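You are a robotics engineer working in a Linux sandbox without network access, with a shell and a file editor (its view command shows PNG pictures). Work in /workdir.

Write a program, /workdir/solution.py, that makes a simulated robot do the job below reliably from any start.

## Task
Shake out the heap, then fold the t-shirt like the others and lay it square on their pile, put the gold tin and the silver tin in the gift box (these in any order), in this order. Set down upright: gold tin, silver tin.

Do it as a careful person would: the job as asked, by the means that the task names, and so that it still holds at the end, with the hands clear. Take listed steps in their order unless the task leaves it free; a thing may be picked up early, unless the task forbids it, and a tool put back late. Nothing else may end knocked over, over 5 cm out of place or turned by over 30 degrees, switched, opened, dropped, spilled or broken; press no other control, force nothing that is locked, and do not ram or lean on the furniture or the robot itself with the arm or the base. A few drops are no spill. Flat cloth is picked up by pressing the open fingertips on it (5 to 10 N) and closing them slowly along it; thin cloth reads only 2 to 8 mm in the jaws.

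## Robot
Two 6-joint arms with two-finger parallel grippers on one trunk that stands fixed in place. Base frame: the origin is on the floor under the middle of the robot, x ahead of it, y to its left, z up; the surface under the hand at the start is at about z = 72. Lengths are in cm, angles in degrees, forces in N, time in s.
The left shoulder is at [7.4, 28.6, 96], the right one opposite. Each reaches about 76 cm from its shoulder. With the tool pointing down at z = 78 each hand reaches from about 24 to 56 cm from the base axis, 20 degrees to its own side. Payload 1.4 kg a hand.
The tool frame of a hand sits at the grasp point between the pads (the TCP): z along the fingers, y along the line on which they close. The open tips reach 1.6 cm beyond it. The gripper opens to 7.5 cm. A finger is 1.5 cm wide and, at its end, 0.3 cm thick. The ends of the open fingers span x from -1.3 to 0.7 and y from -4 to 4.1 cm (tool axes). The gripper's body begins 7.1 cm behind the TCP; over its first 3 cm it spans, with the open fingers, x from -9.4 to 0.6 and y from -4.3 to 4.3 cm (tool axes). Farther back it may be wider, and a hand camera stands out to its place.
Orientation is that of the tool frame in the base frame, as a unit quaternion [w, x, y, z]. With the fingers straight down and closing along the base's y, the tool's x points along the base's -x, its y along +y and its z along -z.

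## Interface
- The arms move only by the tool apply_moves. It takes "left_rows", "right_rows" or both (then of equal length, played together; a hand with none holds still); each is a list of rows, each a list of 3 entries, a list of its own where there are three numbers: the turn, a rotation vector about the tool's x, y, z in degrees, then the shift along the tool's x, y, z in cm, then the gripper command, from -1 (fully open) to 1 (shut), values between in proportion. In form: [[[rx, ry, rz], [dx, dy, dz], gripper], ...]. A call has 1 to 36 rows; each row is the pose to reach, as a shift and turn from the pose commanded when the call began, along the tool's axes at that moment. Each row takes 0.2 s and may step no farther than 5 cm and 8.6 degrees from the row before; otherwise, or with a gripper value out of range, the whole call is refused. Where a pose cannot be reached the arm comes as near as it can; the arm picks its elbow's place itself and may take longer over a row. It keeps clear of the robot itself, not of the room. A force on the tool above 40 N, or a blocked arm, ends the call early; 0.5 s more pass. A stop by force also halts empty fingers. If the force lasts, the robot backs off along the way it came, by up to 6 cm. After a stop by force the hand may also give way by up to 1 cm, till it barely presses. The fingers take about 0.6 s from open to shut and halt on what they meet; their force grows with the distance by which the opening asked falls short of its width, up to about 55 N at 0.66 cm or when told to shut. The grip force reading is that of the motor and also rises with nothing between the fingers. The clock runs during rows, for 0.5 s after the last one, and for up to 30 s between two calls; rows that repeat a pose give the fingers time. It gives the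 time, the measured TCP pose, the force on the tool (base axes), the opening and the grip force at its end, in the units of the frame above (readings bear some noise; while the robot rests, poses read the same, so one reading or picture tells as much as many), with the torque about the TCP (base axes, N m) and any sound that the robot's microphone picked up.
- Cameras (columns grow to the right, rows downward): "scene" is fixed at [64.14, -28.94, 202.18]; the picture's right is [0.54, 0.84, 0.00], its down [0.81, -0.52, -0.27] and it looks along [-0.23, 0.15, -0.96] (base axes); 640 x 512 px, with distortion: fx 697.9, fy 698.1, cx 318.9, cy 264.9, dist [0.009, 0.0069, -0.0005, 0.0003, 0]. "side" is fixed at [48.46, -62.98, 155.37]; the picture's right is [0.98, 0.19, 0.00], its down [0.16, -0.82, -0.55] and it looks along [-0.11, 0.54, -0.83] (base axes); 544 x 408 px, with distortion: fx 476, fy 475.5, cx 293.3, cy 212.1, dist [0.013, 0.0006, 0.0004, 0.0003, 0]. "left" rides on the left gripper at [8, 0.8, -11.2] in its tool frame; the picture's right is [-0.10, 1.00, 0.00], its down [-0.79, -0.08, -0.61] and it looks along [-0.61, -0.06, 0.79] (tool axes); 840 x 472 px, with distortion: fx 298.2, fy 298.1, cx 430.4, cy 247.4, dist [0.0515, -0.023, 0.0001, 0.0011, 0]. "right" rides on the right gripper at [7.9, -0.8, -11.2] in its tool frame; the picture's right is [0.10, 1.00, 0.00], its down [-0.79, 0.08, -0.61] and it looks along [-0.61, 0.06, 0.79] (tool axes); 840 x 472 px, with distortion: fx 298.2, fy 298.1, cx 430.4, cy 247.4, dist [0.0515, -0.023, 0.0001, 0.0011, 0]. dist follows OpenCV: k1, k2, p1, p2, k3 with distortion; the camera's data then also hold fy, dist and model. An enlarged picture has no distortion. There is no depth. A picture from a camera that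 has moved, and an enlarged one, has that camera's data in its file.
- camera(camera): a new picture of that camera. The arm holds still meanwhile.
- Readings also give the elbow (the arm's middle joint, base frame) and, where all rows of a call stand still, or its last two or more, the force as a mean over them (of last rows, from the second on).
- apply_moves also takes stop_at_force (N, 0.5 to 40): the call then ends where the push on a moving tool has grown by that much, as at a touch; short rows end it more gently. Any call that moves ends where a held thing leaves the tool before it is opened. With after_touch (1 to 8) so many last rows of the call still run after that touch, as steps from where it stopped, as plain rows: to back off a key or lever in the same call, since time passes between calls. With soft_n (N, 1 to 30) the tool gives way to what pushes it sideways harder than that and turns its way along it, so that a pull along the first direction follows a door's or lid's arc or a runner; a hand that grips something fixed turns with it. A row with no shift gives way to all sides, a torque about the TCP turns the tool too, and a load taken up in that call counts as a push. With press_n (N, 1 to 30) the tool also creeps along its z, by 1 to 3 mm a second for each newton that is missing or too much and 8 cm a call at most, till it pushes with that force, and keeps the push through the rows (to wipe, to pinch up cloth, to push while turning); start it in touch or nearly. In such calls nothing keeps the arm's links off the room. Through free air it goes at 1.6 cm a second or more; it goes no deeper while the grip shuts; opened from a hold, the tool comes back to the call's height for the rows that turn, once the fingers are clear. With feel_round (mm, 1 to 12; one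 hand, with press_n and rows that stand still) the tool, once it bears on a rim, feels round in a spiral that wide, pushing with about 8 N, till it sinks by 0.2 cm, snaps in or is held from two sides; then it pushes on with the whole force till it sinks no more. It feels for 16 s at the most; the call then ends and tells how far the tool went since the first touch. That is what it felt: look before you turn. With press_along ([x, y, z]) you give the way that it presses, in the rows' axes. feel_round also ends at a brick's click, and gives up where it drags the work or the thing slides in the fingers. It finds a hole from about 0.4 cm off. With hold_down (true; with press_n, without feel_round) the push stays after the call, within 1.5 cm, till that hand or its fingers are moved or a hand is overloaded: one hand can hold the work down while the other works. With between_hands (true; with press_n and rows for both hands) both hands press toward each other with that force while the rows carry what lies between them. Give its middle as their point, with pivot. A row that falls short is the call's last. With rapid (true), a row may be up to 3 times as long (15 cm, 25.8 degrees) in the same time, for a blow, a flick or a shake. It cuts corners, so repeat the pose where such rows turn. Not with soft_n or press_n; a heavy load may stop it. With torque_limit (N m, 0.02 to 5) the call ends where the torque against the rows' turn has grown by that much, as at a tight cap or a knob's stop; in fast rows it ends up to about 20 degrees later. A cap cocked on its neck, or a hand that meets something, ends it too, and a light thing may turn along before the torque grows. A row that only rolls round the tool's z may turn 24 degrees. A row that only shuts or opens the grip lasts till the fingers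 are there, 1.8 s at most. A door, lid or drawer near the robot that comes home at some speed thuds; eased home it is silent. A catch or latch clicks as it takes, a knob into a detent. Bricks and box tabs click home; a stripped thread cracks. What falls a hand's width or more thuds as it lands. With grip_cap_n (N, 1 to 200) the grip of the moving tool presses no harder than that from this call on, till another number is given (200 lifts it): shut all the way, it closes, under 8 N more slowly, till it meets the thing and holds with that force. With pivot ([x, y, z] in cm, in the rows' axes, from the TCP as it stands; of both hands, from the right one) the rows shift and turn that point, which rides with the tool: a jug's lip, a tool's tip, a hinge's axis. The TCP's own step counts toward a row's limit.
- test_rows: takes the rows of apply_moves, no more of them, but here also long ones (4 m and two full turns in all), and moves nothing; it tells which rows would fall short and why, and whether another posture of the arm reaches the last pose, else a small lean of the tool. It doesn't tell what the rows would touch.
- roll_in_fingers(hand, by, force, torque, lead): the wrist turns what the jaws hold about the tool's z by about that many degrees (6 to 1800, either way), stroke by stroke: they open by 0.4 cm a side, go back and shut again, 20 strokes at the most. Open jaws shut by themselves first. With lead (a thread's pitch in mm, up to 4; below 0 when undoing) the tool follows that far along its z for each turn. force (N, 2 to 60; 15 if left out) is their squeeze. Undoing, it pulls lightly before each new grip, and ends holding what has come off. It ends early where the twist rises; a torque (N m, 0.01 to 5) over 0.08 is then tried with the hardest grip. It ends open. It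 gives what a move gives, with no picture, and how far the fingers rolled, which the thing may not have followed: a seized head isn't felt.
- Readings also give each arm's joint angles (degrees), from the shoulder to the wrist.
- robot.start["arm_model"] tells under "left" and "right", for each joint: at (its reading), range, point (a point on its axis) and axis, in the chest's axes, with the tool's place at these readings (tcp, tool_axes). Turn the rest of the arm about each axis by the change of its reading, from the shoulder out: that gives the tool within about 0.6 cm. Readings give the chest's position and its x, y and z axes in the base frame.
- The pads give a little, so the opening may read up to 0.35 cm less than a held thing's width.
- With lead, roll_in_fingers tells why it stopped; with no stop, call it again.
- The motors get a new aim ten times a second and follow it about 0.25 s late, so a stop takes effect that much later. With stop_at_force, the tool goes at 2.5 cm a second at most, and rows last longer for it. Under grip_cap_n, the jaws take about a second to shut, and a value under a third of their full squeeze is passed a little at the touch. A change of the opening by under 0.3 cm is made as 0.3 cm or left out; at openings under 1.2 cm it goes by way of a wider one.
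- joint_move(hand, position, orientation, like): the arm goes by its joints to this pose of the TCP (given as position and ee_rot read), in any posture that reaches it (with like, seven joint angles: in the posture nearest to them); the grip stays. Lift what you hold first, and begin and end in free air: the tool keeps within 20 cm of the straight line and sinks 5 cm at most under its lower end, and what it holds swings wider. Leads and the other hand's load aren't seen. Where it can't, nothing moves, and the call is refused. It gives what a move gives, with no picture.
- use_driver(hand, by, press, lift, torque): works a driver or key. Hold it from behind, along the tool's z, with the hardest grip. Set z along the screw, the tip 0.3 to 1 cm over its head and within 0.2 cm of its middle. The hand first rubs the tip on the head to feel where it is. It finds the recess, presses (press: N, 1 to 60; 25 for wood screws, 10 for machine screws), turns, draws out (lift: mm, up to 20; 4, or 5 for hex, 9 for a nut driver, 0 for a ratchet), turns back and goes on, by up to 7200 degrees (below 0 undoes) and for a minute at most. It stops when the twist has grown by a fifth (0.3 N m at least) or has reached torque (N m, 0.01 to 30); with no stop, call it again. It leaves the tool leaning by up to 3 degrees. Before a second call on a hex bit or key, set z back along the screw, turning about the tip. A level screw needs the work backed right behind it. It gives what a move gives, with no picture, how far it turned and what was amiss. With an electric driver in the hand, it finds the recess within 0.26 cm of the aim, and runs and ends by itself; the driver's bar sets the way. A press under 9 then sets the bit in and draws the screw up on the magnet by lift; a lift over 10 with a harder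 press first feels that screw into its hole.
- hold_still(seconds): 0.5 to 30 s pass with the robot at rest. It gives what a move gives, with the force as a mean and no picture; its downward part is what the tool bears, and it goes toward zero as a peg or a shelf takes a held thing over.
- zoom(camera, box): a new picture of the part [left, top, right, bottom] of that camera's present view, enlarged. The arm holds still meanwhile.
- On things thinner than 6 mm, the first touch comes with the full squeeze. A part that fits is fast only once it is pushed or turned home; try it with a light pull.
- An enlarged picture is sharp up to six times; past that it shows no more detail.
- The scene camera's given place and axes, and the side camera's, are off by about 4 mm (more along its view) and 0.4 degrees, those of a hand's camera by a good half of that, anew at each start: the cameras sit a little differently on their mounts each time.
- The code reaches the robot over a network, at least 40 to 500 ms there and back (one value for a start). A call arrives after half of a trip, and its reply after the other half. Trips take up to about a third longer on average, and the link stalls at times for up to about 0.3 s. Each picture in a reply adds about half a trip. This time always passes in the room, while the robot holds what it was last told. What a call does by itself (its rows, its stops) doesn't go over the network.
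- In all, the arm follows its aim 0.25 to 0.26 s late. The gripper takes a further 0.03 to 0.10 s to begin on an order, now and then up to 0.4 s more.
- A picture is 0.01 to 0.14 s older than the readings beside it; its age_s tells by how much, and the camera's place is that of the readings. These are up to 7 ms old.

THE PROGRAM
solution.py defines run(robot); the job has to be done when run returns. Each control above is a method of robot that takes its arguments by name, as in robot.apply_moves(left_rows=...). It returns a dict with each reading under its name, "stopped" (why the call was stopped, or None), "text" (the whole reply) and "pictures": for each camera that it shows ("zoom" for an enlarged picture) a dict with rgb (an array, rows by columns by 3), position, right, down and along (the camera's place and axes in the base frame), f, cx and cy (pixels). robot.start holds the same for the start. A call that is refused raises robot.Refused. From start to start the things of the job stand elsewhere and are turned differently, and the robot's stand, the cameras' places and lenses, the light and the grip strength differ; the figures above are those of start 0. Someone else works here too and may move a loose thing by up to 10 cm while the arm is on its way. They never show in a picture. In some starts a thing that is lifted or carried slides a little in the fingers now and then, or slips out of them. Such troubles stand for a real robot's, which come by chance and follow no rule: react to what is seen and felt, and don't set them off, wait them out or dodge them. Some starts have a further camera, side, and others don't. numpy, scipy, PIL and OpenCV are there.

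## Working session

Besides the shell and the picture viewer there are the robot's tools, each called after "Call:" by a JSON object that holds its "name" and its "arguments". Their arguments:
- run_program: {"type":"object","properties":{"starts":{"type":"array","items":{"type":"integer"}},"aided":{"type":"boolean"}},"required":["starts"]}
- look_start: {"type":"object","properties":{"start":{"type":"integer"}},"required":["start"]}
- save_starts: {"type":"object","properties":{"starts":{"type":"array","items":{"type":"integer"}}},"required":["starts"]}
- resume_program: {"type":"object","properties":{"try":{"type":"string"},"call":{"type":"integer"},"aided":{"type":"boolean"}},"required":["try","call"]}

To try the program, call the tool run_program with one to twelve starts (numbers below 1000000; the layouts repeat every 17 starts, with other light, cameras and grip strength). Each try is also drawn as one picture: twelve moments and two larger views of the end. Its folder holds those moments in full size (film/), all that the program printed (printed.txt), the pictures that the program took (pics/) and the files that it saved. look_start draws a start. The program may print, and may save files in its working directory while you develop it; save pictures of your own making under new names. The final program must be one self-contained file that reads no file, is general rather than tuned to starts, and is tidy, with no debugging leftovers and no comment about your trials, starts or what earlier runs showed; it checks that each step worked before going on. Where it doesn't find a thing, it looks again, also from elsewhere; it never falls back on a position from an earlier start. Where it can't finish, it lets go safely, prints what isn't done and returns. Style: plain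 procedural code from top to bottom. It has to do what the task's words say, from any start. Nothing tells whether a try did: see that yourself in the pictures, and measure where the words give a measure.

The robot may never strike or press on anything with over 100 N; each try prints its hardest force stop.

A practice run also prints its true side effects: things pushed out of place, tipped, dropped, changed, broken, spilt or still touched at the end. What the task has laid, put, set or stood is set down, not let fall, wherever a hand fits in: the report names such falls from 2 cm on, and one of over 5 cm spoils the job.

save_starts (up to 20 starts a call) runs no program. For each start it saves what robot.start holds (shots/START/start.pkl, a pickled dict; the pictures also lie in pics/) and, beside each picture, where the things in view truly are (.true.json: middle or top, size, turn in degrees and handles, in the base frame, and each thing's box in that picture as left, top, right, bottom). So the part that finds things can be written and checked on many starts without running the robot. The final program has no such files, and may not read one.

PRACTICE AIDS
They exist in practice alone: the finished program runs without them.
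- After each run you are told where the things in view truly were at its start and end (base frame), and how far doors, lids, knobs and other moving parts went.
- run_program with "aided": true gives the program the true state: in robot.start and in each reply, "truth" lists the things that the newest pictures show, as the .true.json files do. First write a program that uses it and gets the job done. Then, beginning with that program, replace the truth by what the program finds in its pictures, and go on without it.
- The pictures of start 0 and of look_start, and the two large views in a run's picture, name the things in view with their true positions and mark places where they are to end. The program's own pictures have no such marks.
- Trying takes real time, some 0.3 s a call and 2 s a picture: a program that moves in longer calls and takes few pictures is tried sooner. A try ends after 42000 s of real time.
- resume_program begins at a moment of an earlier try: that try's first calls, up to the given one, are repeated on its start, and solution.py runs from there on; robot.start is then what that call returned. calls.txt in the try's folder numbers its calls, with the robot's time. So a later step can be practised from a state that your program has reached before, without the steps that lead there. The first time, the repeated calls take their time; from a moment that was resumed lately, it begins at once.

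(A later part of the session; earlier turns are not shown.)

```bash
cd /workdir && cat src/c_things.py src/e_pile.py src/x_debug.py src/t1.py
```

```text
# ------------------------------------------------------------------ survey

def look_at(robot, hand, spot, height=32):
    """A picture from a hand that stands back from the spot, so that its fingers don't hide it."""
    bearing = outward(hand, spot)
    out = np.clip(distance(spot, (6, 30 * SIDE[hand])) - 0.6 * height, 26, 50)
    pose = at(hand, (*(np.array([6, 30 * SIDE[hand]]) + out * unit(bearing)), TABLE + height), bearing, 20, 0, 7.5)
    move(robot, {hand: here(hand, (0, 0, max(0, 88 - position(hand)[2])))}, {hand: pose})
    return snap(robot, hand)


def locate_tray(robot, near=None):
    """The tray's middle and the direction from its tins to its box."""
    for camera in ('scene', 'left', 'right'):
        picture = snap(robot, camera) if camera == 'scene' else look_at(robot, camera, (45, 0) if near is None else near)
        box = find_box(picture)
        guess = box[0] if box else near
        tray = None if guess is None else find_tray(picture, guess, range(-90, 90, 5))
        if camera in HANDS:
            park(robot, camera)
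        if tray:
            return tray
    raise Failed('the tray was not found')


def locate_pile(robot):
    for bearing in (-45, -80, -10, -115):
        picture = look_at(robot, 'right', (6, -30) + 58 * unit(bearing), 38)
        rough = find_pile(picture)
        pile = rough and find_pile(look_at(robot, 'right', rough[0]), rough[0])
        if pile:
            return pile[:2]
    raise Failed('the pile was not found')


def survey(robot):
    """Finds the tray, the table's edge, the pile and what else stands in the way."""
    place['cameras'] = list(robot.start['pictures'])
    park(robot, *HANDS)
    tray = place['tray'] = locate_tray(robot)
    place['tray home'] = rim_of((tray[0], max(tray[1], -9)))
    place['slant'], place['edge'] = find_edge(top_view(snap(robot, 'scene'), TABLE), tray)
    table = MAP @ unit(place['slant']) > place['edge'] + 2
    view = overview(robot, TABLE + 1.5, table & (MAP_X < 85) & (MAP_Y > 0) & (MAP_Y < 45))
    view = np.where(np.isnan(view), top_view(look_at(robot, 'left', (55, 28), 40), TABLE + 1.5), view)
    view = np.where(np.isnan(view), top_view(look_at(robot, 'left', (36, 26), 36), TABLE + 1.5), view)
    things = morph(known(view) & ~pale(view, 0.42) & ~cloth_colour(view), cv2.MORPH_OPEN, 0.75)
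    things &= table & (depth_in(MAP, *tray[:2], TRAY_SIZE) < -3) & (MAP_Y > tray[0][1])
    place['things'] = MAP[::3, ::3][things[::3, ::3]]
    dump('survey', view, [things])
    park(robot, 'left')


# -------------------------------------------------------------------- tray

RIM = (0.2 - TRAY_SIZE[0] / 2, 0)


def rim_of(tray):
    """The place on the near rim where the tray is held, and the tray's direction."""
    return np.array([*(tray[0] + turned(RIM, tray[1])), tray[1]])


def tray_passes(start, end, room):
    """Whether the tray clears the other things while its rim goes straight from start to end."""
    return not any((depth_in(place['things'], rim[:2] - turned(RIM, rim[2]), rim[2], TRAY_SIZE) > -room).any()
                   for rim in np.linspace(start, end, 9)[1:])


def tray_route(start, end):
    """The rim's way round the other things, with one bend as far to the left as may be."""
    low, high = sorted((start[1], end[1]))
    for room in (1.5, 0.5):
        for y in np.arange(high, low - 0.1, -1.5):
            bend = np.array([max(start[0], end[0]), y, 0])
            if tray_passes(start, bend, room) and tray_passes(bend, end, room):
                return [bend, end]
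    return None


def tray_parking():
    """A free place for the tray's rim, as far from the middle of the table as the left arm reaches."""
    spots = [np.array([x, y, 0]) for x in np.arange(40, 63, 1.5) for y in np.arange(8, 38, 1.5)
             if distance((x, y), (6, 30)) < 56]
    for spot in sorted(spots, key=lambda spot: -spot[1] - 0.25 * spot[0]):
        if tray_passes(spot, spot, 2.5) and tray_route(rim_of(place['tray']), spot):
            return spot
    raise Failed('there is no free place for the tray')


def slide_tray(robot, goal, leeway):
    """Takes the tray by its near rim and slides it till the rim is at the goal."""
    def pose(rim, lift=0, opening=None):
        tilt = np.interp(rim[0], (20, 28), (-16, -0.1))
        return tips_on(at('left', (*rim[:2], TABLE + 3), max(rim[2], -9), tilt, -90, opening), TRAY_FLOOR + lift)

    for _ in range(7):
        rim = start = rim_of(place['tray'])
        if distance(place['tray'][0], goal[:2] - turned(RIM, goal[2])) < leeway and abs(rim[2] - goal[2]) < 9:
            return
        for _ in range(3):
            move(robot, {'left': pose(rim, 14, 7.5)}, {'left': pose(rim, 7, 7.5)})
            seen = find_tray(snap(robot, 'left'), place['tray'][0], np.arange(-40, 41, 5) + rim[2])
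            place['tray'] = seen or place['tray']
            rim, before = rim_of(place['tray']), rim
            if distance(rim, before) < 3:
                break
        end = goal + (rim - start) * (1, 1, 0) * (distance(rim, start) < 3)
        pressed = pressing('left', pose(rim, 0, 3), 3)
        move(robot, {'left': pose(rim, 6.5, 3), 'rows': 3}, {'left': pose(rim, 2.5, 3)})
        move(robot, {'left': pose(rim, 0, 3)}, {'left': pressed}, {'left': shifted(pressed, opening=0), 'rows': 4},
             {'left': pose(rim, 0.5, 0)}, step=1.2)
        if 0.1 < gap('left') < 0.8:
            legs = [{'left': pose(bend + end - goal, 0.6)} for bend in tray_route(rim + goal - end, goal) or [goal]]
            if move(robot, *legs, step=2, turn=4):
                move(robot, {**legs[-1], 'rows': 2})
        held = np.array([*position('left')[:2], aimed['left'][BEARING] + aimed['left'][ROLL] + 90])
        let_go(robot, 'left')
        park(robot, 'left')
        place['tray'] = locate_tray(robot, held[:2] - turned(RIM, held[2]))
        log('tray', place['tray'], goal)
    raise Failed('the tray did not get to its place')


# -------------------------------------------------------------------- tins

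def locate_tin(robot, kind):
    centre = place['tray'][0]
    for camera in ('scene', 'left', 'right'):
        picture = snap(robot, camera) if camera == 'scene' else look_at(robot, camera, centre)
        tin, box = find_tin(picture, kind, centre, 22), find_box(picture)
        if camera in HANDS:
            park(robot, camera)
        if tin is not None and box:
            return tin, box, find_tin(picture, 'silver' if kind == 'gold' else 'gold', centre, 22)
    raise Failed('the %s tin was not found' % kind)


def in_box(tin, box):
    return tin is not None and depth_in(tin, *box[:2], BOX_SIZE) > 1


def grip_bearings(hand, tin, box, other):
    """Bearings, first those at which the open fingers pass farthest from the box and the other tin."""
    def room(bearing):
        fingers = np.array([tin + side * 3.8 * unit(bearing + 90) for side in (1, -1)])
        from_tin = 9 if other is None else distance(fingers, other).min() - TIN_RADIUS
        return min(2.5, from_tin, -depth_in(fingers, *box[:2], BOX_SIZE).max())

    straight = outward(hand, tin)
    return sorted(straight + np.arange(-100, 101, 10), key=lambda bearing: abs(bearing - straight) / 80 - room(bearing))


def put_tin_in_box(robot, kind):
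    grip = TRAY_FLOOR + TIN_HEIGHT - 1
    for _ in range(5):
        tin, box, other = locate_tin(robot, kind)
        if in_box(tin, box):
            return
        hand = min(HANDS, key=lambda hand: distance(box[0], (6, 30 * SIDE[hand])))
        bearing = outward(hand, box[0])
        spread = 7 / (1.6 + abs(unit(bearing - box[1])).max())
        offset = spread * unit(bearing)
        if in_box(other, box):
            offset = max((offset, -offset), key=lambda offset: distance(box[0] + offset, other))
        tilt = max(0, *(at(hand, (*spot, grip + 7))[TILT] for spot in (tin, box[0] + offset)))

        def pose(spot, z, yaw, opening=np.nan):
            return np.array([*spot, z, yaw, tilt, 0, opening])

        bearings = [b for b in grip_bearings(hand, tin, box, other) if joint_margin(hand, pose(tin, grip + 5, b)) > 6]
        taking = next((b for b in bearings if reaches(robot, hand, pose(tin - (0.5, 0), grip - 0.5, b))), bearing)
        move(robot, {hand: pose(tin, grip + 12, taking, 7.5)}, {hand: pose(tin, grip + 5, taking)})
        seen = find_tin(snap(robot, hand), kind, tin, 3.5)
        if seen is not None:
            move(robot, {hand: pose(seen, grip + 4, taking, 6.8)}, {hand: pose(seen, grip, taking)}, step=2)
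        if seen is not None and np.linalg.norm(position(hand) - (*seen, grip)) < 1.3:
            move(robot, {hand: here(hand, opening=0), 'rows': 5}, grip_cap_n=25)
            taken_at = position(hand)[2]
            if abs(gap(hand) - 2 * TIN_RADIUS) < 0.7 and move(
                    robot, {hand: here(hand, (0, 0, 7))}, {hand: pose(box[0] + offset, taken_at + 7, bearing)}, step=2.5):
                box = find_box(snap(robot, hand), box[0]) or box
                move(robot, {hand: pose(box[0] + offset, taken_at + 6.5, bearing)})
                down = pose(box[0] + offset, taken_at + BOX_FLOOR - TRAY_FLOOR, bearing)
                move(robot, {hand: down}, {hand: pressing(hand, down, 2)}, step=1.5)
            move(robot, {hand: here(hand, opening=max(5.4, gap(hand)))}, grip_cap_n=200)
            move(robot, {hand: here(hand, (0, 0, 8))}, step=2.5)
        park(robot, hand)
    raise Failed('the %s tin did not get into the box' % kind)


# ---------------------------------------------------------------------- pile
# Only one hand reaches the pile. A fingertip pressed on the near margin of its
# board draws it between the arms like a trailer, and pushes it back afterwards.

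HITCH, AXLE = 13.8, 35.0


def hitch_of(board):
    return board[0] - HITCH * unit(board[1])


def trailed(hitch, angle, end):
    """The board's direction after its hitch has gone straight to the end."""
    way = heading(end - hitch)
    slew = math.tan(math.radians(wrap(angle - way)) / 2) * math.exp(distance(hitch, end) / AXLE)
    return angle + wrap(way + 2 * math.degrees(math.atan(slew)) - angle)


def board_stroke(board, goal):
    """Places of the hitch with the board's directions: a turn on the spot, then a stretch toward the goal."""
    axle, end = hitch_of(board) + AXLE * unit(board[1]), hitch_of(goal)
    choices = []
    for turn in range(-15, 16):
        angle = board[1] + turn
        start = axle - AXLE * unit(angle)
        for veer in range(-60, 61, 6):
            stop = start + min(18, distance(start, end) + abs(veer) / 6) * unit(heading(end - start) + veer)
            miss = trailed(stop, trailed(start, angle, stop), end) - goal[1]
            choices.append((miss ** 2 + 0.6 * turn ** 2 + 12 * (distance(start, stop) + distance(stop, end)), angle, start, stop))
    _, angle, start, stop = min(choices, key=lambda choice: choice[0])
    return ([(axle - AXLE * unit(a), a) for a in np.linspace(board[1], angle, 3)]
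            + [(hitch, trailed(start, angle, hitch)) for hitch in np.linspace(start, stop, 6)[1:]])


def find_board(picture, board):
    view = top_view(picture, BOARD_TOP)
    shown = known(view) & ~morph(teal(view) | badge(view), cv2.MORPH_DILATE, 0.5)
    shown &= depth_in(MAP, *board, BOARD_SIZE) > -9
    score = shown * (2.0 * ochre(view) - 1) * np.exp(-distance(MAP, picture['position']) / 25)
    expected = 0.0002 * np.clip(depth_in(MAP, *board, BOARD_SIZE), -9, 9)
    fit = fit_rectangle(score + expected, BOARD_SIZE, board[0], 7, board[1] + np.arange(-25, 26, 5), None)
    log('board', board[:2], fit[:2], 100 * fit[2])
    dump('board', view, lines=[turned(np.array([(1, 1), (1, -1), (-1, -1), (-1, 1)]) * BOARD_SIZE / 2, fit[1]) + fit[0]], box=(board[0][0] - 25, board[0][0] + 25, board[0][1] - 25, board[0][1] + 25))
    return fit[:2] if fit[2] > 0.012 else None


def finger_at(hitch, angle, side, z):
    """The shut fingertip at the hitch, flat side to the pile and leaning away from it."""
    aslant = np.clip(outward('right', hitch) - angle, -50, 50)
    return tips_on(at('right', (*hitch, z + 1.7), angle + aslant, 19 / unit(aslant)[0], side - aslant, 0), z)


def drag_board(robot, stroke, side):
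    start = finger_at(*stroke[0], side, BOARD_TOP)
    move(robot, {'right': shifted(start, (*-unit(stroke[0][1]), 8)), 'rows': 3})
    move(robot, {'right': shifted(start, (0, 0, 1.5))}, step=2)
    move(robot, {'right': start}, {'right': pressing('right', start, 4)}, step=1)
    level = BOARD_TOP + position('right')[2] - start[Z]
    if level < BOARD_TOP + 2.5:
        poses = [finger_at(*step, side, level) for step in stroke]
        play(robot, plan([{'right': pressing('right', pose, 6)} for pose in poses], 1.5, 6))
        for _ in range(2):
            lag = np.clip(poses[-1][:2] - position('right')[:2], -4, 4)
            play(robot, plan([{'right': shifted(aimed['right'], (*lag, 0))}], 1.5, 6))
        play(robot, plan([{'right': poses[-1], 'rows': 3}], 1.5, 6))
        place['pile'] = (stroke[-1][0] + HITCH * unit(stroke[-1][1]), stroke[-1][1])
    move(robot, {'right': here('right', (*-unit(place['pile'][1]), 4))}, lifted(13, 'right'), step=3)


def slide_board(robot, goal, leeway):
    for _ in range(12):
        hitch, angle = hitch_of(place['pile']), place['pile'][1]
        bearing = outward('right', hitch)
        spot = hitch - max(3, distance(hitch, (6, -30)) - 47) * unit(bearing)
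        go(robot, lifted(max(0, 87 - position('right')[2]), 'right'), {'right': at('right', (*spot, 87), opening=7.5)})
        seen = find_board(snap(robot, 'right'), place['pile'])
        if seen is None:
            place['pile'] = locate_pile(robot)
            continue
        place['pile'] = seen
        if distance(hitch_of(seen), hitch) > 5:
            continue
        place.setdefault('pile home', seen)
        if distance(seen[0], goal[0]) < leeway and abs(seen[1] - goal[1]) < 4 * leeway:
            return
        stroke = board_stroke(seen, goal)
        side = min((-90, 90), key=lambda side: max(abs(a + side - outward('right', hitch)) for hitch, a in stroke))
        go(robot, {'right': shifted(finger_at(*stroke[0], side, PILE_TOP + 4), opening=7.5)})
        again = find_board(snap(robot, 'right'), seen) or seen
        nearer = np.clip((hitch_of(again) - hitch_of(seen)) @ unit(again[1]), -2, 2) * unit(seen[1])
        drag_board(robot, [(hitch + nearer, a) for hitch, a in stroke], side)
    raise Failed('the board with the pile did not get to its place')


def pile_for(robot, hand, picture, pile, pose):
    """The pile's middle in the readings of a hand that stands at this pose, by a look at the board's corner under it."""
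    board = find_board(picture, place['pile'])
    go(robot, {hand: shifted(pose, (0, 0, 9), 7.5)}, {hand: shifted(pose, (0, 0, 3), 7.5)})
    seen = board and find_board(snap(robot, hand), board)
    park(robot, hand)
    if not seen:
        return pile[0] + misfit(hand, pose[:2])
    return pile[0] + seen[0] + turned(pose[:2] - board[0], seen[1] - board[1]) - pose[:2]


def take_packet(robot):
    """Takes both ends of the folded shirt's near edge."""
    view, shirt = see_shirt(robot)
    middle, angle, length = straight_edge(shirt, ASLANT - 90)
    foot = end_of(shirt, middle - 4 * unit(angle), angle - 90)
    grips = {'left': (2.0, 2.2, 0), 'right': (20.0, 2.2, 0)}
    log('packet', middle, angle, length, foot)
    for hand in ('right', 'left'):
        spot = end_of(shirt, foot + grips[hand][0] * unit(angle + 90), angle)
        yaw = max(angle + 90, outward(hand, spot) - 100)
        pinch(robot, view, {hand: on_table(hand, spot, yaw, 28 if hand == 'left' else 0)}, 5)
    return grips


def lay_on_pile(robot):
    picture = snap(robot, 'scene')
    pile = find_pile(picture, place['pile'][0]) or place['pile']
    centres = {}
    for hand in HANDS:
        corner = pile[0] + turned((-9 * SIDE[hand], -8), pile[1])
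        centres[hand] = pile_for(robot, hand, picture, pile, tips_on(facing(hand, (*corner, PILE_TOP + 3), pile[1]), PILE_TOP))
    log('pile', pile, centres)
    grips = take_packet(robot)
    carry(robot, lifted(6, *HANDS), {hand: facing(hand, position(hand) + (6, 0, 40), ASLANT) for hand in HANDS}, step=3)
    fold_sides(robot, grips, centres, pile[1], PILE_TOP)


import os, time
START = int(os.getcwd().split('start')[-1].split('_')[0]) if 'start' in os.getcwd() else 0
_LOG = open('log.txt', 'w')
NCALL = [0]
TRUTH = {}
def log(*a):
    def f(v):
        if isinstance(v, (np.ndarray, float, np.floating)): return np.round(np.asarray(v, float), 2 if np.ndim(v) == 0 else 1).tolist()
        if isinstance(v, (tuple, list)): return [f(x) for x in v]
        if isinstance(v, dict): return {k: f(x) for k, x in v.items()}
        return v
    print(*[f(v) for v in a], file=_LOG, flush=True)
def note_truth(r):
    for t in r.get('truth', []) if isinstance(r.get('truth'), list) else []:
        if 'centre' in t: TRUTH[t['name'] + (' %d' % round((t['centre'][2] - 73.6) / 2.1) if t['name'].startswith('folded') else '')] = t
def shirt_truth():
    return TRUTH.get('teal promo t-shirt', {})
def which(p):
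    if 'own_corners' not in shirt_truth(): return None
    c = np.array(shirt_truth()['own_corners']); d = np.linalg.norm(c[:, :len(p)] - p, axis=1)
    return 'HHSS'[d.argmin()] + '%d:%.0f' % (d.argmin(), d.min())
class Spy:
    def __init__(s, robot):
        s.robot = robot; s.start = robot.start; s.Refused = robot.Refused; s.t0 = time.time(); note_truth(robot.start)
    def __getattr__(s, name):
        def call(**k):
            import sys
            f = sys._getframe(1); names = []
            while f and f.f_code.co_name != 'run':
                if f.f_code.co_name not in ('play', 'move', 'go', 'snap', 'overview', '<listcomp>', '<dictcomp>'): names.append(f.f_code.co_name)
                f = f.f_back
            r = getattr(s.robot, name)(**k); NCALL[0] += 1; note_truth(r)
            tag = '%d %s' % (NCALL[0], '<'.join(names[:2]))
            if name == 'apply_moves':
                parts = []
                for h in HANDS:
                    if h + '_rows' in k:
                        w, x, y, z = r[h + '_ee_rot']
                        e = np.degrees((Rotation.from_quat([x, y, z, w]).inv() * Rotation.from_matrix(rotation(aimed[h]))).magnitude())
                        parts.append('%s %s e%s %.0f° F%s w%.2f' % (h[0], ','.join('%.1f' % v for v in aimed[h][:3]) + ',' + ','.join('%.0f' % v for v in aimed[h][3:6]), ','.join('%.1f' % v for v in np.array(r[h + '_position']) - aimed[h][:3]), e, ','.join('%.0f' % v for v in r[h + '_ft_force']), r[h + '_grip_width']))
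                log(tag, 't=%.0f/%.0f' % (r['time'], time.time() - s.t0), ' | '.join(parts))
                extra = [l for l in r['text'].split('\n') if not l.startswith(('time', 'left_', 'right_', 'chest', 'truth')) and 'joints allow' not in l]
                if extra or r['stopped']: log('    TEXT', (r['stopped'] or '')[:110], ' | '.join(extra)[:300])
            else:
                t = shirt_truth()
                log(tag, k.get('camera', name), *([np.array(t['own_corners']).round().astype(int).tolist(), 'neck', t.get('neck'), 'open', t.get('lies_open')] if t and k.get('camera') == 'scene' and 'own_corners' in t else []))
            return r
        return call
def dump(name, view, masks=(), points=(), box=(10, 95, -75, 45), lines=()):
    im = np.clip(np.nan_to_num(view) * 215, 0, 255).astype(np.uint8)[:, :, ::-1].copy()
    px = lambda p: (int((p[1] + 110) * PIXELS), int((p[0] + 40) * PIXELS))
    a, b = px((box[0], box[2])), px((box[1], box[3]))
    if box == (10, 95, -75, 45):
        import pickle
        with open('d_%03d_%s.pkl' % (NCALL[0], name), 'wb') as f:
            pickle.dump({'view': np.float16(view[a[1]:b[1], a[0]:b[0]]), 'truth': shirt_truth(), 'place': place, 'aimed': aimed, 'reading': {k: v for k, v in reading.items() if k not in ('pictures', 'truth', 'text')}}, f)
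    for m, c in zip(masks, ((0, 255, 255), (255, 0, 255), (0, 128, 255))):
        cv2.drawContours(im, cv2.findContours(m.astype(np.uint8), cv2.RETR_LIST, cv2.CHAIN_APPROX_NONE)[0], -1, c, 1)
    for p in points: cv2.circle(im, px(p), 4, (0, 0, 255), -1)
    for P in lines: cv2.polylines(im, [np.array([px(p) for p in P])], True, (0, 0, 255), 1)
    t = shirt_truth()
    if 'own_corners' in t:
        for i, p in enumerate(t['own_corners']): cv2.circle(im, px(p), 3, (255, 128, 0) if i < 2 else (255, 255, 255), -1)
        if t.get('neck'): cv2.circle(im, px(t['neck']), 3, (0, 255, 0), -1)
    cv2.imwrite('v_%03d_%s.png' % (NCALL[0], name), im[max(a[1], 0):b[1], max(a[0], 0):b[0]][::-1, ::-1])


def clear_table(robot):
    """Slides the tray aside, which leaves room for the shirt between the arms."""
    slide_tray(robot, tray_parking(), 4.5)
    things = place['things'][place['things'][:, 0] < 68]
    place['middle'] = np.clip(things[:, 1].min(initial=place['tray'][0][1] - TRAY_SIZE[1] / 2) - 28, -17, -10)


def shift_heap(robot, to):
    take_heap(robot)
    move(robot, lifted(20, 'right'), {'right': at('right', (*to, 122))}, {'right': at('right', (*to, 78))})
    let_go(robot, 'right'); park(robot, 'right')


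def tell():
    log('TRUE', [(k[-7:], t['centre'][:2], t['yaw']) for k, t in TRUTH.items() if k.startswith('folded') or 'board' in k])


def run(robot):
    robot = Spy(robot); reading.update(robot.start)
    for hand in HANDS: take_measured_pose(hand)
    global find_board
    fb = find_board
    def find_board(*a): r = fb(*a); tell(); return r
    try:
        survey(robot)
        log('tray', place['tray'], 'edge', place['slant'], place['edge'])
        if abs(place['slant']) < 10:
            place['pile'] = locate_pile(robot)[:2]; log('pile', place['pile']); park(robot, 'right')
            clear_table(robot); log('middle', place['middle'])
            shift_heap(robot, (46, 0))
            slide_board(robot, (np.array([44, place['middle'] - 22]), -65), 3); park(robot, 'right')
            picture = snap(robot, 'scene')
            pile = find_pile(picture, place['pile'][0]); log('scene pile', pile)
            for hand in HANDS:
                corner = pile[0] + turned((-9 * SIDE[hand], -8), pile[1])
                pose = tips_on(facing(hand, (*corner, PILE_TOP + 3), pile[1]), PILE_TOP)
                log('pile for', hand, pile_for(robot, hand, picture, pile, pose))
            slide_board(robot, place['pile home'], 2); park(robot, 'right')
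            shift_heap(robot, (48, -33))
            slide_tray(robot, place['tray home'], 2.5); log('tray', place['tray'])
        park(robot, *HANDS)
        for kind in ('gold', 'silver'):
            put_tin_in_box(robot, kind)
    except Failed as trouble:
        print('Not done:', trouble)
```

```bash
cd /workdir && cat src/d_cloth.py
```

```text
# ----------------------------------------------------------- seeing the shirt

CLOTH = TABLE + 0.5
SHIRT_WIDTH = 34.6


def see_shirt(robot):
    """A map of the table and the shirt's patch on it."""
    zone = (MAP_X > place['edge'] - 1) & (depth_in(MAP, *place['pile'][:2], BOARD_SIZE) < -1)
    view = overview(robot, CLOTH, (abs(MAP_X - 52) < 14) & (abs(MAP_Y - place['middle']) < 22))
    for hand in (None, *HANDS):
        if hand and not holds(hand):
            more = top_view(look_at(robot, hand, (48, 25 * SIDE[hand] - 15), 38), CLOTH)
            view = np.where(np.isnan(more), view, more)
            park(robot, hand)
        found = patches((cloth_colour(view) | badge(view)) & zone, 60)
        if found:
            dump('shirt', view, found[:1])
            return view, found[0]
    raise Failed('the shirt was not found')


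def tip_of(shirt, direction, hand=None):
    """The outermost point of the cloth in this direction, of those that the hand reaches."""
    points = MAP[shirt & (MAP_X > max(place['edge'] + 1, 23))]
    beyond = np.maximum(distance(points, (6, 30 * SIDE[hand])) - 64, 0) if hand else 0
    return points[np.argmax(points @ unit(direction) - 3 * beyond)]


def just_inside(shirt, tip):
    return MAP[shirt & (distance(MAP, tip) < 4)].mean(0)


def hem_corners(view, shirt):
    """The corners still to take of a straight, square-ended edge as long as the hem, or None."""
    apex, bare = tip_of(shirt, 0), known(view) & ~shirt
    choices = [{hand: tip_of(shirt, turn + 35 * SIDE[hand]) for hand in HANDS} for turn in (0, 20, -20)]
    for choice in choices + [{hand: apex} for hand in HANDS if holds(OTHER[hand])]:
        left, right = (choice.get(hand, position(hand)[:2]) for hand in HANDS)
        angle = heading(left - right) - 90
        line = np.linspace(left, right, 30)[3:-3]
        straight = not (sample(bare, line - 2.5 * unit(angle)) | sample(shirt, line + 2.5 * unit(angle))).any()
        square = all(not sample(shirt, tip + turned((-6, 4 * SIDE[hand]), angle))
                     and not sample(bare, tip + turned((-9, -4 * SIDE[hand]), angle)) for hand, tip in choice.items())
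        log('hem?', list(choice), distance(left, right), straight, square)
        if 28 < distance(left, right) < 39 and straight and square:
            return choice
    return None


def collar_of_open_shirt(view, shirt):
    """Where the collar is if the shirt lies open, stretched away from the hands; else None."""
    def flaws(collar):
        down, across = collar[0] - MAP_X, abs(MAP_Y - collar[1])
        body = (across < SHIRT_WIDTH / 2 - 2.5) & (down > np.maximum(2.5, across - 5)) & (down < 26)
        around = (across > 29) | (down < 0.45 * across - 5)
        return ((body & known(view) & ~shirt).sum() + (around & shirt).sum()) / PIXELS ** 2

    top = tip_of(shirt, 0)[0]
    collar = min((np.array([top, place['middle'] + aside]) for aside in (0, 1.5, -1.5, 3, -3)), key=flaws)
    log('collar', collar, flaws(collar))
    return collar if flaws(collar) < 12 and 57 < top < 68 else None


def print_on(view, shirt):
    return morph(shirt, cv2.MORPH_ERODE, 1) & (view[..., 0] > 0.72 * view[..., 1]) & (view[..., 0] > 0.35)


def straight_edge(shirt, rough):
    """The middle, outward direction and length of the straight edge that faces about this way."""
    border = MAP[shirt & ~morph(shirt, cv2.MORPH_ERODE, 0.25)]
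    border = border[sample(shirt, border - 2 * unit(rough)) & ~sample(shirt, border + 1.5 * unit(rough))]
    heights = [border @ unit(angle) for angle in rough + np.arange(-24, 25, 2)]
    points = border[max((abs(h - level) < 0.8 for h in heights for level in h[::4]), key=np.sum)]
    along = np.linalg.svd(points - points.mean(0), full_matrices=False)[2][0]
    low, high = np.percentile((points - points.mean(0)) @ along, (1, 99))
    return points.mean(0) + along * (low + high) / 2, rough + wrap(heading(along) + 90 - rough, 180), high - low


def end_of(shirt, start, direction):
    """Where the cloth ends on the way from a point on it."""
    line = start + np.arange(0, 45, 0.125)[:, None] * unit(direction)
    return line[np.argmin(sample(shirt, line))]


# ---------------------------------------------------------- handling the shirt

misfits = {hand: [] for hand in HANDS}


def holds(hand):
    return aimed[hand][OPENING] == 0 and gap(hand) > 0.06


def carry(robot, *legs, **options):
    go(robot, *legs, **options)
    if not all(holds(hand) for hand in HANDS if hand in legs[-1]):
        raise Failed('the shirt slipped out')


def measure_misfit(robot, hand, view, spot):
    """How far from its place on the map the hand's own camera sees the cloth round the spot."""
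    near, reach = np.round(spot * PIXELS) / PIXELS, 4.5
    seen = sample(top_view(snap(robot, hand), CLOTH), near + grid(10))
    mapped = sample(view, near + grid(10 + reach))
    weight = np.exp(-distance(grid(10), (0, 0)) / 3.5) * known(seen)
    cost = sum(cv2.matchTemplate(np.float32(known(mapped) & (teal(mapped) == cloth)),
                                 np.float32(weight * (teal(seen) != cloth)), cv2.TM_CCORR) for cloth in (True, False))
    shifts = -grid(reach)
    best = shifts.reshape(-1, 2)[np.argmin(cost + 0.5 * distance(shifts, misfit(hand, spot)) ** 2)]
    log('misfit', hand, spot, best, cost.min())
    misfits[hand].append((spot, best))
    return best


def misfit(hand, spot):
    """The shift from the map to the hand's own readings, from what was measured nearby."""
    weights = [math.exp(-distance(where, spot) / 8) for where, _ in misfits[hand]]
    return sum((w * shift for w, (_, shift) in zip(weights, misfits[hand])), np.zeros(2)) / (sum(weights) + 0.03)


def on_table(hand, spot, yaw=None, tilt=0):
    """The pose with both fingertips on the table round the spot."""
    bearing = outward(hand, spot) if yaw is None else yaw
    return tips_on(at(hand, (*spot, TABLE + 2), bearing, tilt), TABLE)


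def pinch(robot, view, poses, width=3.0, force=6):
    """Looks from close above, presses the open fingertips on the cloth and closes them along it."""
    spots = {hand: pose[:2] + 1.6 * rotation(pose)[:2, 2] for hand, pose in poses.items()}
    go(robot, *({hand: shifted(pose, (*misfit(hand, spots[hand]), up), 7.5) for hand, pose in poses.items()}
                for up in (10, 5)))
    poses = {hand: shifted(pose, (*measure_misfit(robot, hand, view, spots[hand]), 0), width)
             for hand, pose in poses.items()}
    pressed = {hand: pressing(hand, pose, force) for hand, pose in poses.items()}
    move(robot, {**{hand: shifted(pose, (0, 0, 2.5)) for hand, pose in poses.items()}, 'rows': 2})
    move(robot, poses, pressed, pressed, {**{hand: shifted(p, opening=1.4) for hand, p in pressed.items()}, 'rows': 3},
         {hand: shifted(pose, opening=0) for hand, pose in pressed.items()},
         {hand: shifted(pose, (0, 0, 2.5), 0) for hand, pose in poses.items()}, step=2.5)
    missed = [hand for hand in poses if not holds(hand)]
    if missed:
        let_go(robot, *missed)
        raise Failed('the fingers did not catch the cloth')


def abreast(centre, z, width, angle=0, jaws=12):
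    """The hands side by side across the angle, turned toward each other by jaws."""
    return {hand: facing(hand, (*(centre + SIDE[hand] * width / 2 * unit(angle + 90)), z), angle - SIDE[hand] * jaws)
            for hand in HANDS}


def lifted(up, *hands):
    return {hand: here(hand, (0, 0, up)) for hand in hands}


def apart():
    return float(np.linalg.norm(position('left') - position('right')))


def shake(robot, *hands):
    play(robot, {hand: [shifted(aimed[hand], (0, 0, -10)), aimed[hand]] * 2 for hand in hands}, rapid=True)


# ------------------------------------------------------------- shaking it out

def take_heap(robot):
    _, heap = see_shirt(robot)
    depth = cv2.distanceTransform(np.uint8(heap), cv2.DIST_L2, 3)
    top = at('right', (*MAP[depth == depth.max()][0], TABLE + 5.5), opening=4)
    move(robot, {'right': shifted(top, (0, 0, 12))}, {'right': top, 'rows': 4}, {'right': shifted(top, opening=0)})


def draw_out(robot):
    """The right hand shakes the shirt and trails it over the table, which leaves a corner at the far end."""
    x, start = max(42, place['edge'] + 13), min(place['middle'] + 20, 10)
    carry(robot, lifted(12, 'right'), {'right': at('right', (x, (start + position('right')[1]) / 2, 131))})
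    shake(robot, 'right')
    carry(robot, {'right': at('right', (x, start, 126))}, {'right': at('right', (x, start - 51, TABLE + 5))})
    view, shirt = see_shirt(robot)
    return view, just_inside(shirt, tip_of(shirt, 90))


def take_far_corners(robot):
    """Ends with two corners that lie far apart in the hands."""
    if holds('left'):
        go(robot, lifted(8, 'left'), {'left': at('left', (max(42, place['edge'] + 13), place['middle'] + 18, TABLE + 4))})
        let_go(robot, 'left')
    park(robot, *(hand for hand in HANDS if not holds(hand)))
    if not holds('right'):
        view, shirt = see_shirt(robot)
        pinch(robot, view, {'right': on_table('right', just_inside(shirt, tip_of(shirt, 90, 'right')))}, 4)
    for wanted in (52, 46, 43, 0):
        view, spot = draw_out(robot)
        hand = 'left' if distance(spot, position('right')) > wanted else 'right'
        log('strip', distance(spot, position('right')), 'held', which(position('right')), 'tip', which(spot))
        if hand == 'right':
            let_go(robot, 'right')
        pinch(robot, view, {hand: on_table(hand, spot)}, 4)
        if hand == 'left':
            return


def spread(robot, width):
    """Both hands pull the shirt taut, shake it and lay it on the table toward the robot."""
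    middle = place['middle']
    carry(robot, lifted(8, *HANDS), abreast((48, middle), 123, width or max(apart() - 2, 30)))
    if width is None:
        while reading['right_ft_force'][1] - reading['left_ft_force'][1] < 7 and apart() < 55:
            carry(robot, abreast((48, middle), 123, apart() + 4.5))
        width = apart() - 1
    log('spread', width, apart(), reading['right_ft_force'][1] - reading['left_ft_force'][1])
    shake(robot, *HANDS)
    top = TABLE + (41 if width > 43 else 49)
    carry(robot, abreast((61, middle), top, width), {'rows': 2}, abreast((28, middle), top - 31, width), step=4)
    return width


def swap_hands(robot):
    """Turns the shirt round: both corners are laid to the left and each is taken by the other hand."""
    near, far = np.array([max(place['edge'] + 4, 32), 5]), np.array([56, -3])
    carry(robot, abreast((46, place['middle']), 119, 28),
          *({'left': at('left', (near[0], near[1] - back, z), tilt=36), 'right': at('right', (far[0], far[1] - back, z))}
            for back, z in ((21, 110), (18, 92), (0, 76))))
    let_go(robot, *HANDS)
    park(robot, *HANDS)
    view, shirt = see_shirt(robot)
    near, far = (just_inside(shirt, tip_of(shirt & (distance(MAP, spot) < distance(MAP[shirt], spot).min() + 8), way))
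                 for spot, way in ((near, 115), (far, 65)))
    log('swap', which(near), which(far))
    pinch(robot, view, {'right': on_table('right', near, 0)})
    carry(robot, lifted(6, 'right'), {'right': facing('right', (near[0] + 3, near[1] - 20, 84), 0)})
    pinch(robot, view, {'left': on_table('left', far)})


def open_out(robot):
    """Ends with the shirt on its chest and the hem's corners in the hands; gives the collar's place."""
    width = None
    if not all(map(holds, HANDS)):
        take_far_corners(robot)
    for _ in range(6):
        width = spread(robot, width)
        view, shirt = see_shirt(robot)
        log('LAID', width, [which(position(hand)) for hand in HANDS])
        collar = collar_of_open_shirt(view, shirt) if width < 38 else None
        if collar is not None and print_on(view, shirt).sum() < 6 * PIXELS ** 2:
            return collar
        if collar is not None:
            swap_hands(robot)
            continue
        tips, apex = hem_corners(view, shirt), tip_of(shirt, 0)
        near = max(place['edge'] + 7, 31)
        carry(robot, abreast((near - 1, place['middle']), 80, width - 3), abreast((near, place['middle']), 76, width - 4))
        if tips:
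            width = SHIRT_WIDTH - 2
        else:
            hand = (min if width > 43 else max)(HANDS, key=lambda hand: distance(apex, position(hand)))
            hand = hand if distance(apex, tip_of(shirt, 0, hand)) < 6 else OTHER[hand]
            tips, width = {hand: tip_of(shirt, 0, hand)}, None
        log('take', {hand: which(tip) for hand, tip in tips.items()})
        let_go(robot, *tips)
        pinch(robot, view, {hand: on_table(hand, just_inside(shirt, tip)) for hand, tip in tips.items()})
    take_far_corners(robot)
    raise Failed('the shirt did not open out')


# -------------------------------------------------------------------- folding

def fold_in_half(robot, collar):
    """Lays the hem over the shoulders."""
    width, middle = SHIRT_WIDTH - 0.6, place['middle']
    end = {hand: collar[0] - 2 + misfit(hand, (collar[0], middle + 16 * SIDE[hand]))[0] for hand in HANDS}

    def hem(back, z, slack):
        return {hand: abreast((end[hand] - back, middle), z, width - slack, jaws=0)[hand] for hand in HANDS}

    carry(robot, hem(21, 93, 0), step=3)
    carry(robot, hem(6, 83, 0), hem(0, 76, 1.5), step=3)
    carry(robot, hem(0, 75, 2))
    let_go(robot, *HANDS)
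    park(robot, *HANDS)


def see_half_fold(robot, rough):
    view, shirt = see_shirt(robot)
    middle, angle, length = straight_edge(shirt, rough)
    depths = [distance(end_of(shirt, start, angle + 180), start) + 2
              for start in middle + turned([(-2, -10), (-2, 0), (-2, 10)], angle)]
    log('HALF', middle, angle, length, depths)
    if length < 27 or min(depths) < 20 or max(depths) > 27.5:
        raise Failed('the fold across the shirt is crooked')
    return view, shirt, middle, angle


def turn_over(robot):
    """Lifts the halved shirt by its fold and draws it over the table's edge, which lays it smooth with the chest up."""
    view, shirt, middle, angle = see_half_fold(robot, 180)
    ends = {hand: end_of(shirt, middle + turned((-3, -15.3 * SIDE[hand]), angle), angle) for hand in HANDS}
    pinch(robot, view, {hand: on_table(hand, end, -90 * SIDE[hand]) for hand, end in ends.items()}, 4)
    width, y, brink = SHIRT_WIDTH - 1.6, place['middle'], max(place['edge'] - 4, 16)
    fold = np.array([59.5, y + 5])
    carry(robot, abreast((42, y), 90, width - 2, 0, 90), abreast((38, y), 101, width, 0, 90), step=3.5)
    move(robot, abreast((brink, y), 101, width, 0, 90), abreast((brink, y), 90, width, 0, 90), step=3.5)
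    carry(robot, abreast((brink + 11, y), 86, width, 0, 90), abreast((50, y + 2), 79, width, 10, 90),
          abreast(fold - 2 * unit(20), 74.5, width - 1, 20, 90), abreast(fold, 74.2, width - 2, 20, 90),
          abreast(fold - 1.5 * unit(20), 74.2, width - 3, 20, 90), step=2.5)
    let_go(robot, *HANDS)
    park(robot, *HANDS)


FOLDED = (24.0, 21.0)
ASLANT = -70  # the collar's direction at which both hands reach all of the folded shirt


def take_side_line(robot):
    """Takes both ends of the line along which the shirt's left side is to be folded under."""
    view, shirt, middle, angle = see_half_fold(robot, 20)
    mark = badge(view) & shirt
    if mark.sum() < 10 * PIXELS ** 2:
        raise Failed('the chest is not on top')
    line = MAP[mark].mean(0) + turned((-3, FOLDED[1] / 2 - 0.5), angle)
    foot = end_of(shirt, line, angle)
    shoulder = end_of(shirt, line, angle + 180) + 3 * unit(angle)
    log('side line', foot, shoulder, MAP[mark].mean(0))
    pinch(robot, view, {'left': on_table('left', foot - 0.5 * unit(angle), angle - 90)}, 5)
    pinch(robot, view, {'right': on_table('right', shoulder, angle, 22)}, 7, 8)
    return {'left': (2.5, 0.7, 90), 'right': (distance(foot, shoulder), 3.2, 180)}


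def fold_sides(robot, grips, centres, direction, level):
    """Lays the hanging shirt away from the robot and then back over itself, so that both sides end up under the chest.

    A grip tells how far from the packet's foot the hand holds, how much cloth is in its jaws and how these are turned.
    """
    def line(out, up, lying=0, taut=1.0):
        poses = {}
        for hand, (along, caught, yaw) in grips.items():
            offset = (along - FOLDED[0] / 2 - SIDE[hand] * taut / 2, out + caught * unit(lying)[1])
            spot, z = centres[hand] + turned(offset, direction), level + up - caught * unit(lying)[0]
            poses[hand] = tips_on(facing(hand, (*spot, z + 1), direction + yaw, 26 if hand == 'left' else 0), z)
        return poses

    half, width = FOLDED[1] / 2, FOLDED[1]
    carry(robot, line(half - 17, width + 20), {'rows': 2}, step=3.5)
    carry(robot, line(half - 17, width + 18), line(half, width + 1), step=2.5)
    carry(robot, line(half, width + 1))
    snap(robot, 'side')
    carry(robot, line(-2, 9, 20), line(2 - half, 3, 70), line(-half, 1.5, 90, 0), step=2.5)
    carry(robot, line(-half, 1.2, 90, 0))
    snap(robot, 'side')
    move(robot, {hand: here(hand, opening=2.5) for hand in HANDS})
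    move(robot, {hand: here(hand, -4 * rotation(aimed[hand])[:, 2]) for hand in HANDS}, step=2)
    park(robot, *HANDS)


def fold_on_table(robot):
    fold_in_half(robot, open_out(robot))
    turn_over(robot)
    grips = take_side_line(robot)
    centre = np.array([max(place['edge'] + 16, 44), place['middle'] + 10])
    raised = abreast((46, centre[1] - 2), 100, apart(), -30, 0)
    carry(robot, lifted(8, *HANDS), {'left': raised['left'], 'right': facing('right', raised['right'][:3], 60, 22)}, step=3)
    fold_sides(robot, grips, dict.fromkeys(HANDS, centre), ASLANT, TABLE)
```

```bash
cd /workdir && cat dev.py dry.py mk.sh lg.sh vm.py pm.py; ls runs | tail -30; ls runs/034_start8 runs/034_start8/pics | head -120
```

```text
import os,json,glob,sys,pickle
import numpy as np, cv2
from PIL import Image
for _f in sorted(glob.glob('/workdir/src/[a-e]_*.py')): exec(open(_f).read())
def log(*a): LOGS.append(a)
LOGS=[]
def dump(*a,**k): pass
def load(f):
    p=json.load(open(f[:-4]+'.json')); p['rgb']=np.array(Image.open(f).convert('RGB')); p['colour']=balanced(p['rgb']); return p
def truth(n,cam='*'):
    t=sum([(lambda j: j if isinstance(j,list) else j['things'])(json.load(open(f))) for f in glob.glob(f'/workdir/shots/{n}/pics/000_{cam}.true.json')],[])
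    return {x['name']:x for x in t if 'centre' in x}
SHOTS=sorted(int(d) for d in os.listdir('/workdir/shots'))
def fine(p,z,box,k=12):
    X_,Y_=np.meshgrid(np.arange(box[1],box[0],-1/k),np.arange(box[3],box[2],-1/k),indexing='ij')
    px=project(p,np.dstack([X_,Y_,np.full_like(X_,z)]))
    im=cv2.remap(p['rgb'],np.nan_to_num(px,nan=-99).astype(np.float32),None,cv2.INTER_CUBIC)[:,:,::-1].copy()
    for x in range(int(np.ceil(box[0]/5))*5,box[1],5):
        r=int((box[1]-x)*k); im[min(r,len(im)-1),::4]=(0,0,255); cv2.putText(im,str(x),(0,r),0,0.4,(0,0,255))
    for y in range(int(np.ceil(box[2]/5))*5,box[3],5):
        c=min(int((box[3]-y)*k),im.shape[1]-1); im[::4,c]=(0,0,255); cv2.putText(im,str(y),(c,10),0,0.4,(0,0,255))
    return im
def corners_of(c,a,size): return turned(np.array([(1,1),(1,-1),(-1,-1),(-1,1)])*np.array(size)/2,a)+c
def show(view,lines=(),masks=(),box=(20,80,-60,25),text='',points=()):
    im=np.clip(np.nan_to_num(view)*215,0,255).astype(np.uint8)[:,:,::-1].copy()
    px=lambda p:(int((p[1]+110)*PIXELS),int((p[0]+40)*PIXELS))
    for m,c in zip(masks,((0,255,255),(255,0,255),(0,128,255))):
        cv2.drawContours(im,cv2.findContours(m.astype(np.uint8),cv2.RETR_LIST,cv2.CHAIN_APPROX_NONE)[0],-1,c,1)
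    for P in lines: cv2.polylines(im,[np.array([px(p) for p in P])],True,(0,0,255),1)
    for p in points:
        if p is not None: cv2.circle(im,px(p),3,(0,0,255),-1)
    a,b=px((box[0],box[2])),px((box[1],box[3]))
    im=im[a[1]:b[1],a[0]:b[0]][::-1,::-1].copy()
    cv2.putText(im,text,(2,12),0,0.42,(255,0,0),1); return im
def tile(ims,cols,out='/workdir/tmp/m.png',scale=1):
    h=max(i.shape[0] for i in ims); w=max(i.shape[1] for i in ims)
    ims=[cv2.copyMakeBorder(i,0,h-i.shape[0],0,w-i.shape[1],0) for i in ims]
    while len(ims)%cols: ims.append(np.zeros_like(ims[0]))
    im=np.vstack([np.hstack(ims[i:i+cols]) for i in range(0,len(ims),cols)])
    cv2.imwrite(out,cv2.resize(im,None,fx=scale,fy=scale,interpolation=cv2.INTER_AREA))
exec(open('/workdir/coll.py').read())
"""kinematic dry run of the cloth stages with made-up pictures"""
exec(open('/workdir/dev.py').read())
def which(p): return None
class Fake:
    t=0
    def apply_moves(s,rapid=False,**k):
        import sys
        f=sys._getframe(1); names=[]
        while f:
            if f.f_code.co_name not in('play','move','go','carry'): names.append('%s:%d'%(f.f_code.co_name,f.f_lineno))
            f=f.f_back
        s.name=names[0]; r={'stopped':None,'text':''}
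        for h in HANDS:
            a=(np.zeros(3),Rotation.identity()); m=3 if rapid else 1
            for rv,d,g in k.get(h+'_rows',[]):
                b=(np.array(d),Rotation.from_rotvec(rv,degrees=True))
                assert np.linalg.norm(b[0]-a[0])<=5*m and np.degrees((a[1].inv()*b[1]).magnitude())<=8.6*m,(names,h)
                a=b
            q=Rotation.from_matrix(rotation(aimed[h])).as_quat()
            r[h+'_position']=aimed[h][:3].tolist(); r[h+'_ee_rot']=[q[3],*q[:3]]; r[h+'_grip_width']=max(.3,aimed[h][6]); r[h+'_ft_force']=[0,0,0]
        s.t+=.2*len(next(v for n,v in k.items() if n.endswith('rows')))+.8
        return r
_play=play
def play(robot,rows,**o):
    n=len(next(iter(rows.values()))); full={h:rows.get(h,[aimed[h].copy()]*n) for h in HANDS}
    ok=_play(robot,rows,**o)
    c=[clearance(l,r) for l,r in zip(full['left'],full['right'])]; k=int(np.argmin(c))
    if c[k]<4: print(robot.name,'CLEAR %.1f'%c[k],full['left'][k].round(),full['right'][k].round())
    for h in rows:
        m=[joint_margin(h,p) for p in rows[h]]; k=int(np.argmin(m))
        if m[k]<1.5: print(robot.name,'REACH',h,'%.1f'%m[k],rows[h][k].round())
    return ok
HALF=[(0,0.9),(3.3,0.7),(5.1,0),(6,1.2),(14,4.6),(26,11.6),(21,20.9),(17.3,20.5),(17.3,24)]
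def synth(collar,a,half=HALF,mark=True):
    P=np.array(half+[(-u,v) for u,v in half[::-1]]); P=turned(P[:,::-1],a)+collar
    m=cv2.fillPoly(np.zeros(MAP_X.shape,np.uint8),[np.int32((P-MAP[0,0])*PIXELS)[:,::-1]],1)>0
    v=np.where(m[...,None],(.15,.45,.45),1.).astype(np.float32)
    if mark: v[depth_in(MAP,collar+20*unit(a),a+45,(6,6))>0]=(.9,.7,.35)
    return v,m
queue=[]
def see_shirt(robot): return queue.pop(0)
def measure_misfit(*a,**k): return np.zeros(2)
def snap(*a): pass
def reset(edge,middle):
    R=Fake(); place.update(edge=edge,middle=middle)
    for h in HANDS: aimed[h]=parked(h,7.5)
    reading.update(R.apply_moves(left_rows=[]))
    return R
if __name__=='__main__':
  for edge,m in((33.7,-17),(18.7,-10),(28.5,-13)):
    print('---',edge,m); R=reset(edge,m)
    box=lambda c,a,s:(lambda k:(np.where(k[...,None],(.15,.45,.45),1.),k))(depth_in(MAP,c,a,s)>0)
    queue[:]=[box((48,-38),0,(15,15)),box((44,m-5),0,(6,56))]
    take_heap(R); take_far_corners(R); spread(R,None)
    near=max(edge+7,31); carry(R,abreast((near-1,m),80,52),abreast((near,m),76,51))
    let_go(R,*HANDS); pinch(R,None,{h:on_table(h,np.array([57,m+15.5*SIDE[h]])) for h in HANDS})
    spread(R,32.6); queue[:]=[box((46,-10),0,(24,24))]; swap_hands(R); spread(R,32.6)
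    open_out=lambda r:np.array([62,m])
    queue[:]=[synth(np.array([62,m]),180,mark=False),synth(np.array([60.5,m+5])-24*unit(20),20)]
    fold_on_table(R); print('t',R.t)
  print(LOGS[-4:])
  for edge,m,pile in((33.7,-17,(56.3,-74.2,13)),(18.7,-10,(38.8,-77.5,-20)),(28.5,-17,(46,-82,0)),(23,-10,(46,-60,-21))):
    print('--- pile',edge,m); R=reset(edge,m); place['pile']=home=(np.array(pile[:2]),pile[2])
    find_board=lambda p,b:(print('  board',np.round(b[0]),round(b[1])),b)[1]; find_pile=lambda *a:None
    slide_board(R,(np.array([44,m-22]),-65),3); park(R,'right')
    queue[:]=[box((max(edge+16,44),m+10),20,(22,24))]
    lay_on_pile(R); slide_board(R,home,2); print('t',R.t)
#!/bin/bash
cat src/[a-e]_*.py src/x_debug.py "$@" > solution.py && python3 -m py_compile solution.py
#!/bin/bash
# lg.sh RUN START [from] [to]
awk -v a=${3:-0} -v b=${4:-9999} '/^[0-9]+ /{n=$1} n>=a&&n<=b' runs/$1_start$2/log.txt | sed -E 's/ scene \[\[.*/ scene/; s/<[a-z_<>]+//; s/ t=[0-9]+\/[0-9]+//; s/ (left|right) hand out of reach, approached as far as the arm can: row [0-9]+//; s/\|? ?stops so far.*N//' | grep -v "^    TEXT *$" | cut -c1-${W:-170}
import sys,glob,numpy as np,cv2
from tools_mont import mont
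run=sys.argv[1]; pat=sys.argv[2]; cols=int(sys.argv[3]); sc=float(sys.argv[4]); starts=sys.argv[5:]
ds=sorted(glob.glob(f'runs/{run}_start*'),key=lambda d:int(d.split('start')[-1].split('_')[0]))
if starts: ds=[d for d in ds if d.split('start')[-1] in starts]
fs=[];lab=[]
for d in ds:
    f=sorted(x for p in pat.split(',') for x in glob.glob(d+'/'+p))
    fs+=f; lab+=[d.split('start')[-1]+' '+x.split('/')[-1][:-4] for x in f]
mont(fs,'tmp/m.png',cols,sc,lab); print(len(fs))
import sys,glob
from tools_mont import mont
fs=sorted(glob.glob(f'runs/{sys.argv[1]}_start*/pics/*.png'))
if len(sys.argv)>4: fs=eval('fs['+sys.argv[4]+']')
mont(fs,'tmp/m.png',int(sys.argv[2]),float(sys.argv[3]),[f.split('/')[-1][:-4] for f in fs]); print(len(fs))
018_start9
019_start11
020_start11
021_start11
022_start11
023_start11
024_start11
025_start11
026_start11
027_start3
028_start11
030_start1
030_start11
030_start16
030_start6
031_start1
031_start11
031_start16
031_start2
031_start9
032_start9
033_start11
033_start12
033_start16
033_start8
033_start9
034_start11
034_start12
034_start8
034_start9
runs/034_start8:
calls.txt
d_008_survey.pkl
d_025_shirt.pkl
film
film.png
log.txt
pics
printed.txt
solution.py
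v_008_survey.png
v_025_shirt.png
v_032_board.png
v_039_board.png
v_046_board.png
v_053_board.png
v_060_board.png
v_062_board.png
v_069_board.png
v_071_board.png
v_078_board.png
v_085_board.png
v_092_board.png
v_099_board.png

runs/034_start8/pics:
000_left.json
000_left.png
000_right.json
000_right.png
000_scene.json
000_scene.png
000_side.json
000_side.png
002_scene.json
002_scene.png
003_scene.json
003_scene.png
004_scene.json
004_scene.png
006_left.json
006_left.png
008_left.json
008_left.png
012_right.json
012_right.png
014_right.json
014_right.png
018_left.json
018_left.png
029_scene.json
029_scene.png
030_scene.json
030_scene.png
039_right.json
039_right.png
049_right.json
049_right.png
058_right.json
058_right.png
067_right.json
067_right.png
076_right.json
076_right.png
078_right.json
078_right.png
087_right.json
087_right.png
089_right.json
089_right.png
098_right.json
098_right.png
106_right.json
106_right.png
114_right.json
114_right.png
122_right.json
122_right.png
131_scene.json
131_scene.png
134_left.json
134_left.png
136_scene.json
136_scene.png
139_left.json
139_left.png
141_scene.json
141_scene.png
144_left.json
144_left.png
146_scene.json
146_scene.png
149_left.json
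149_left.png
151_scene.json
151_scene.png
154_left.json
154_left.png
```

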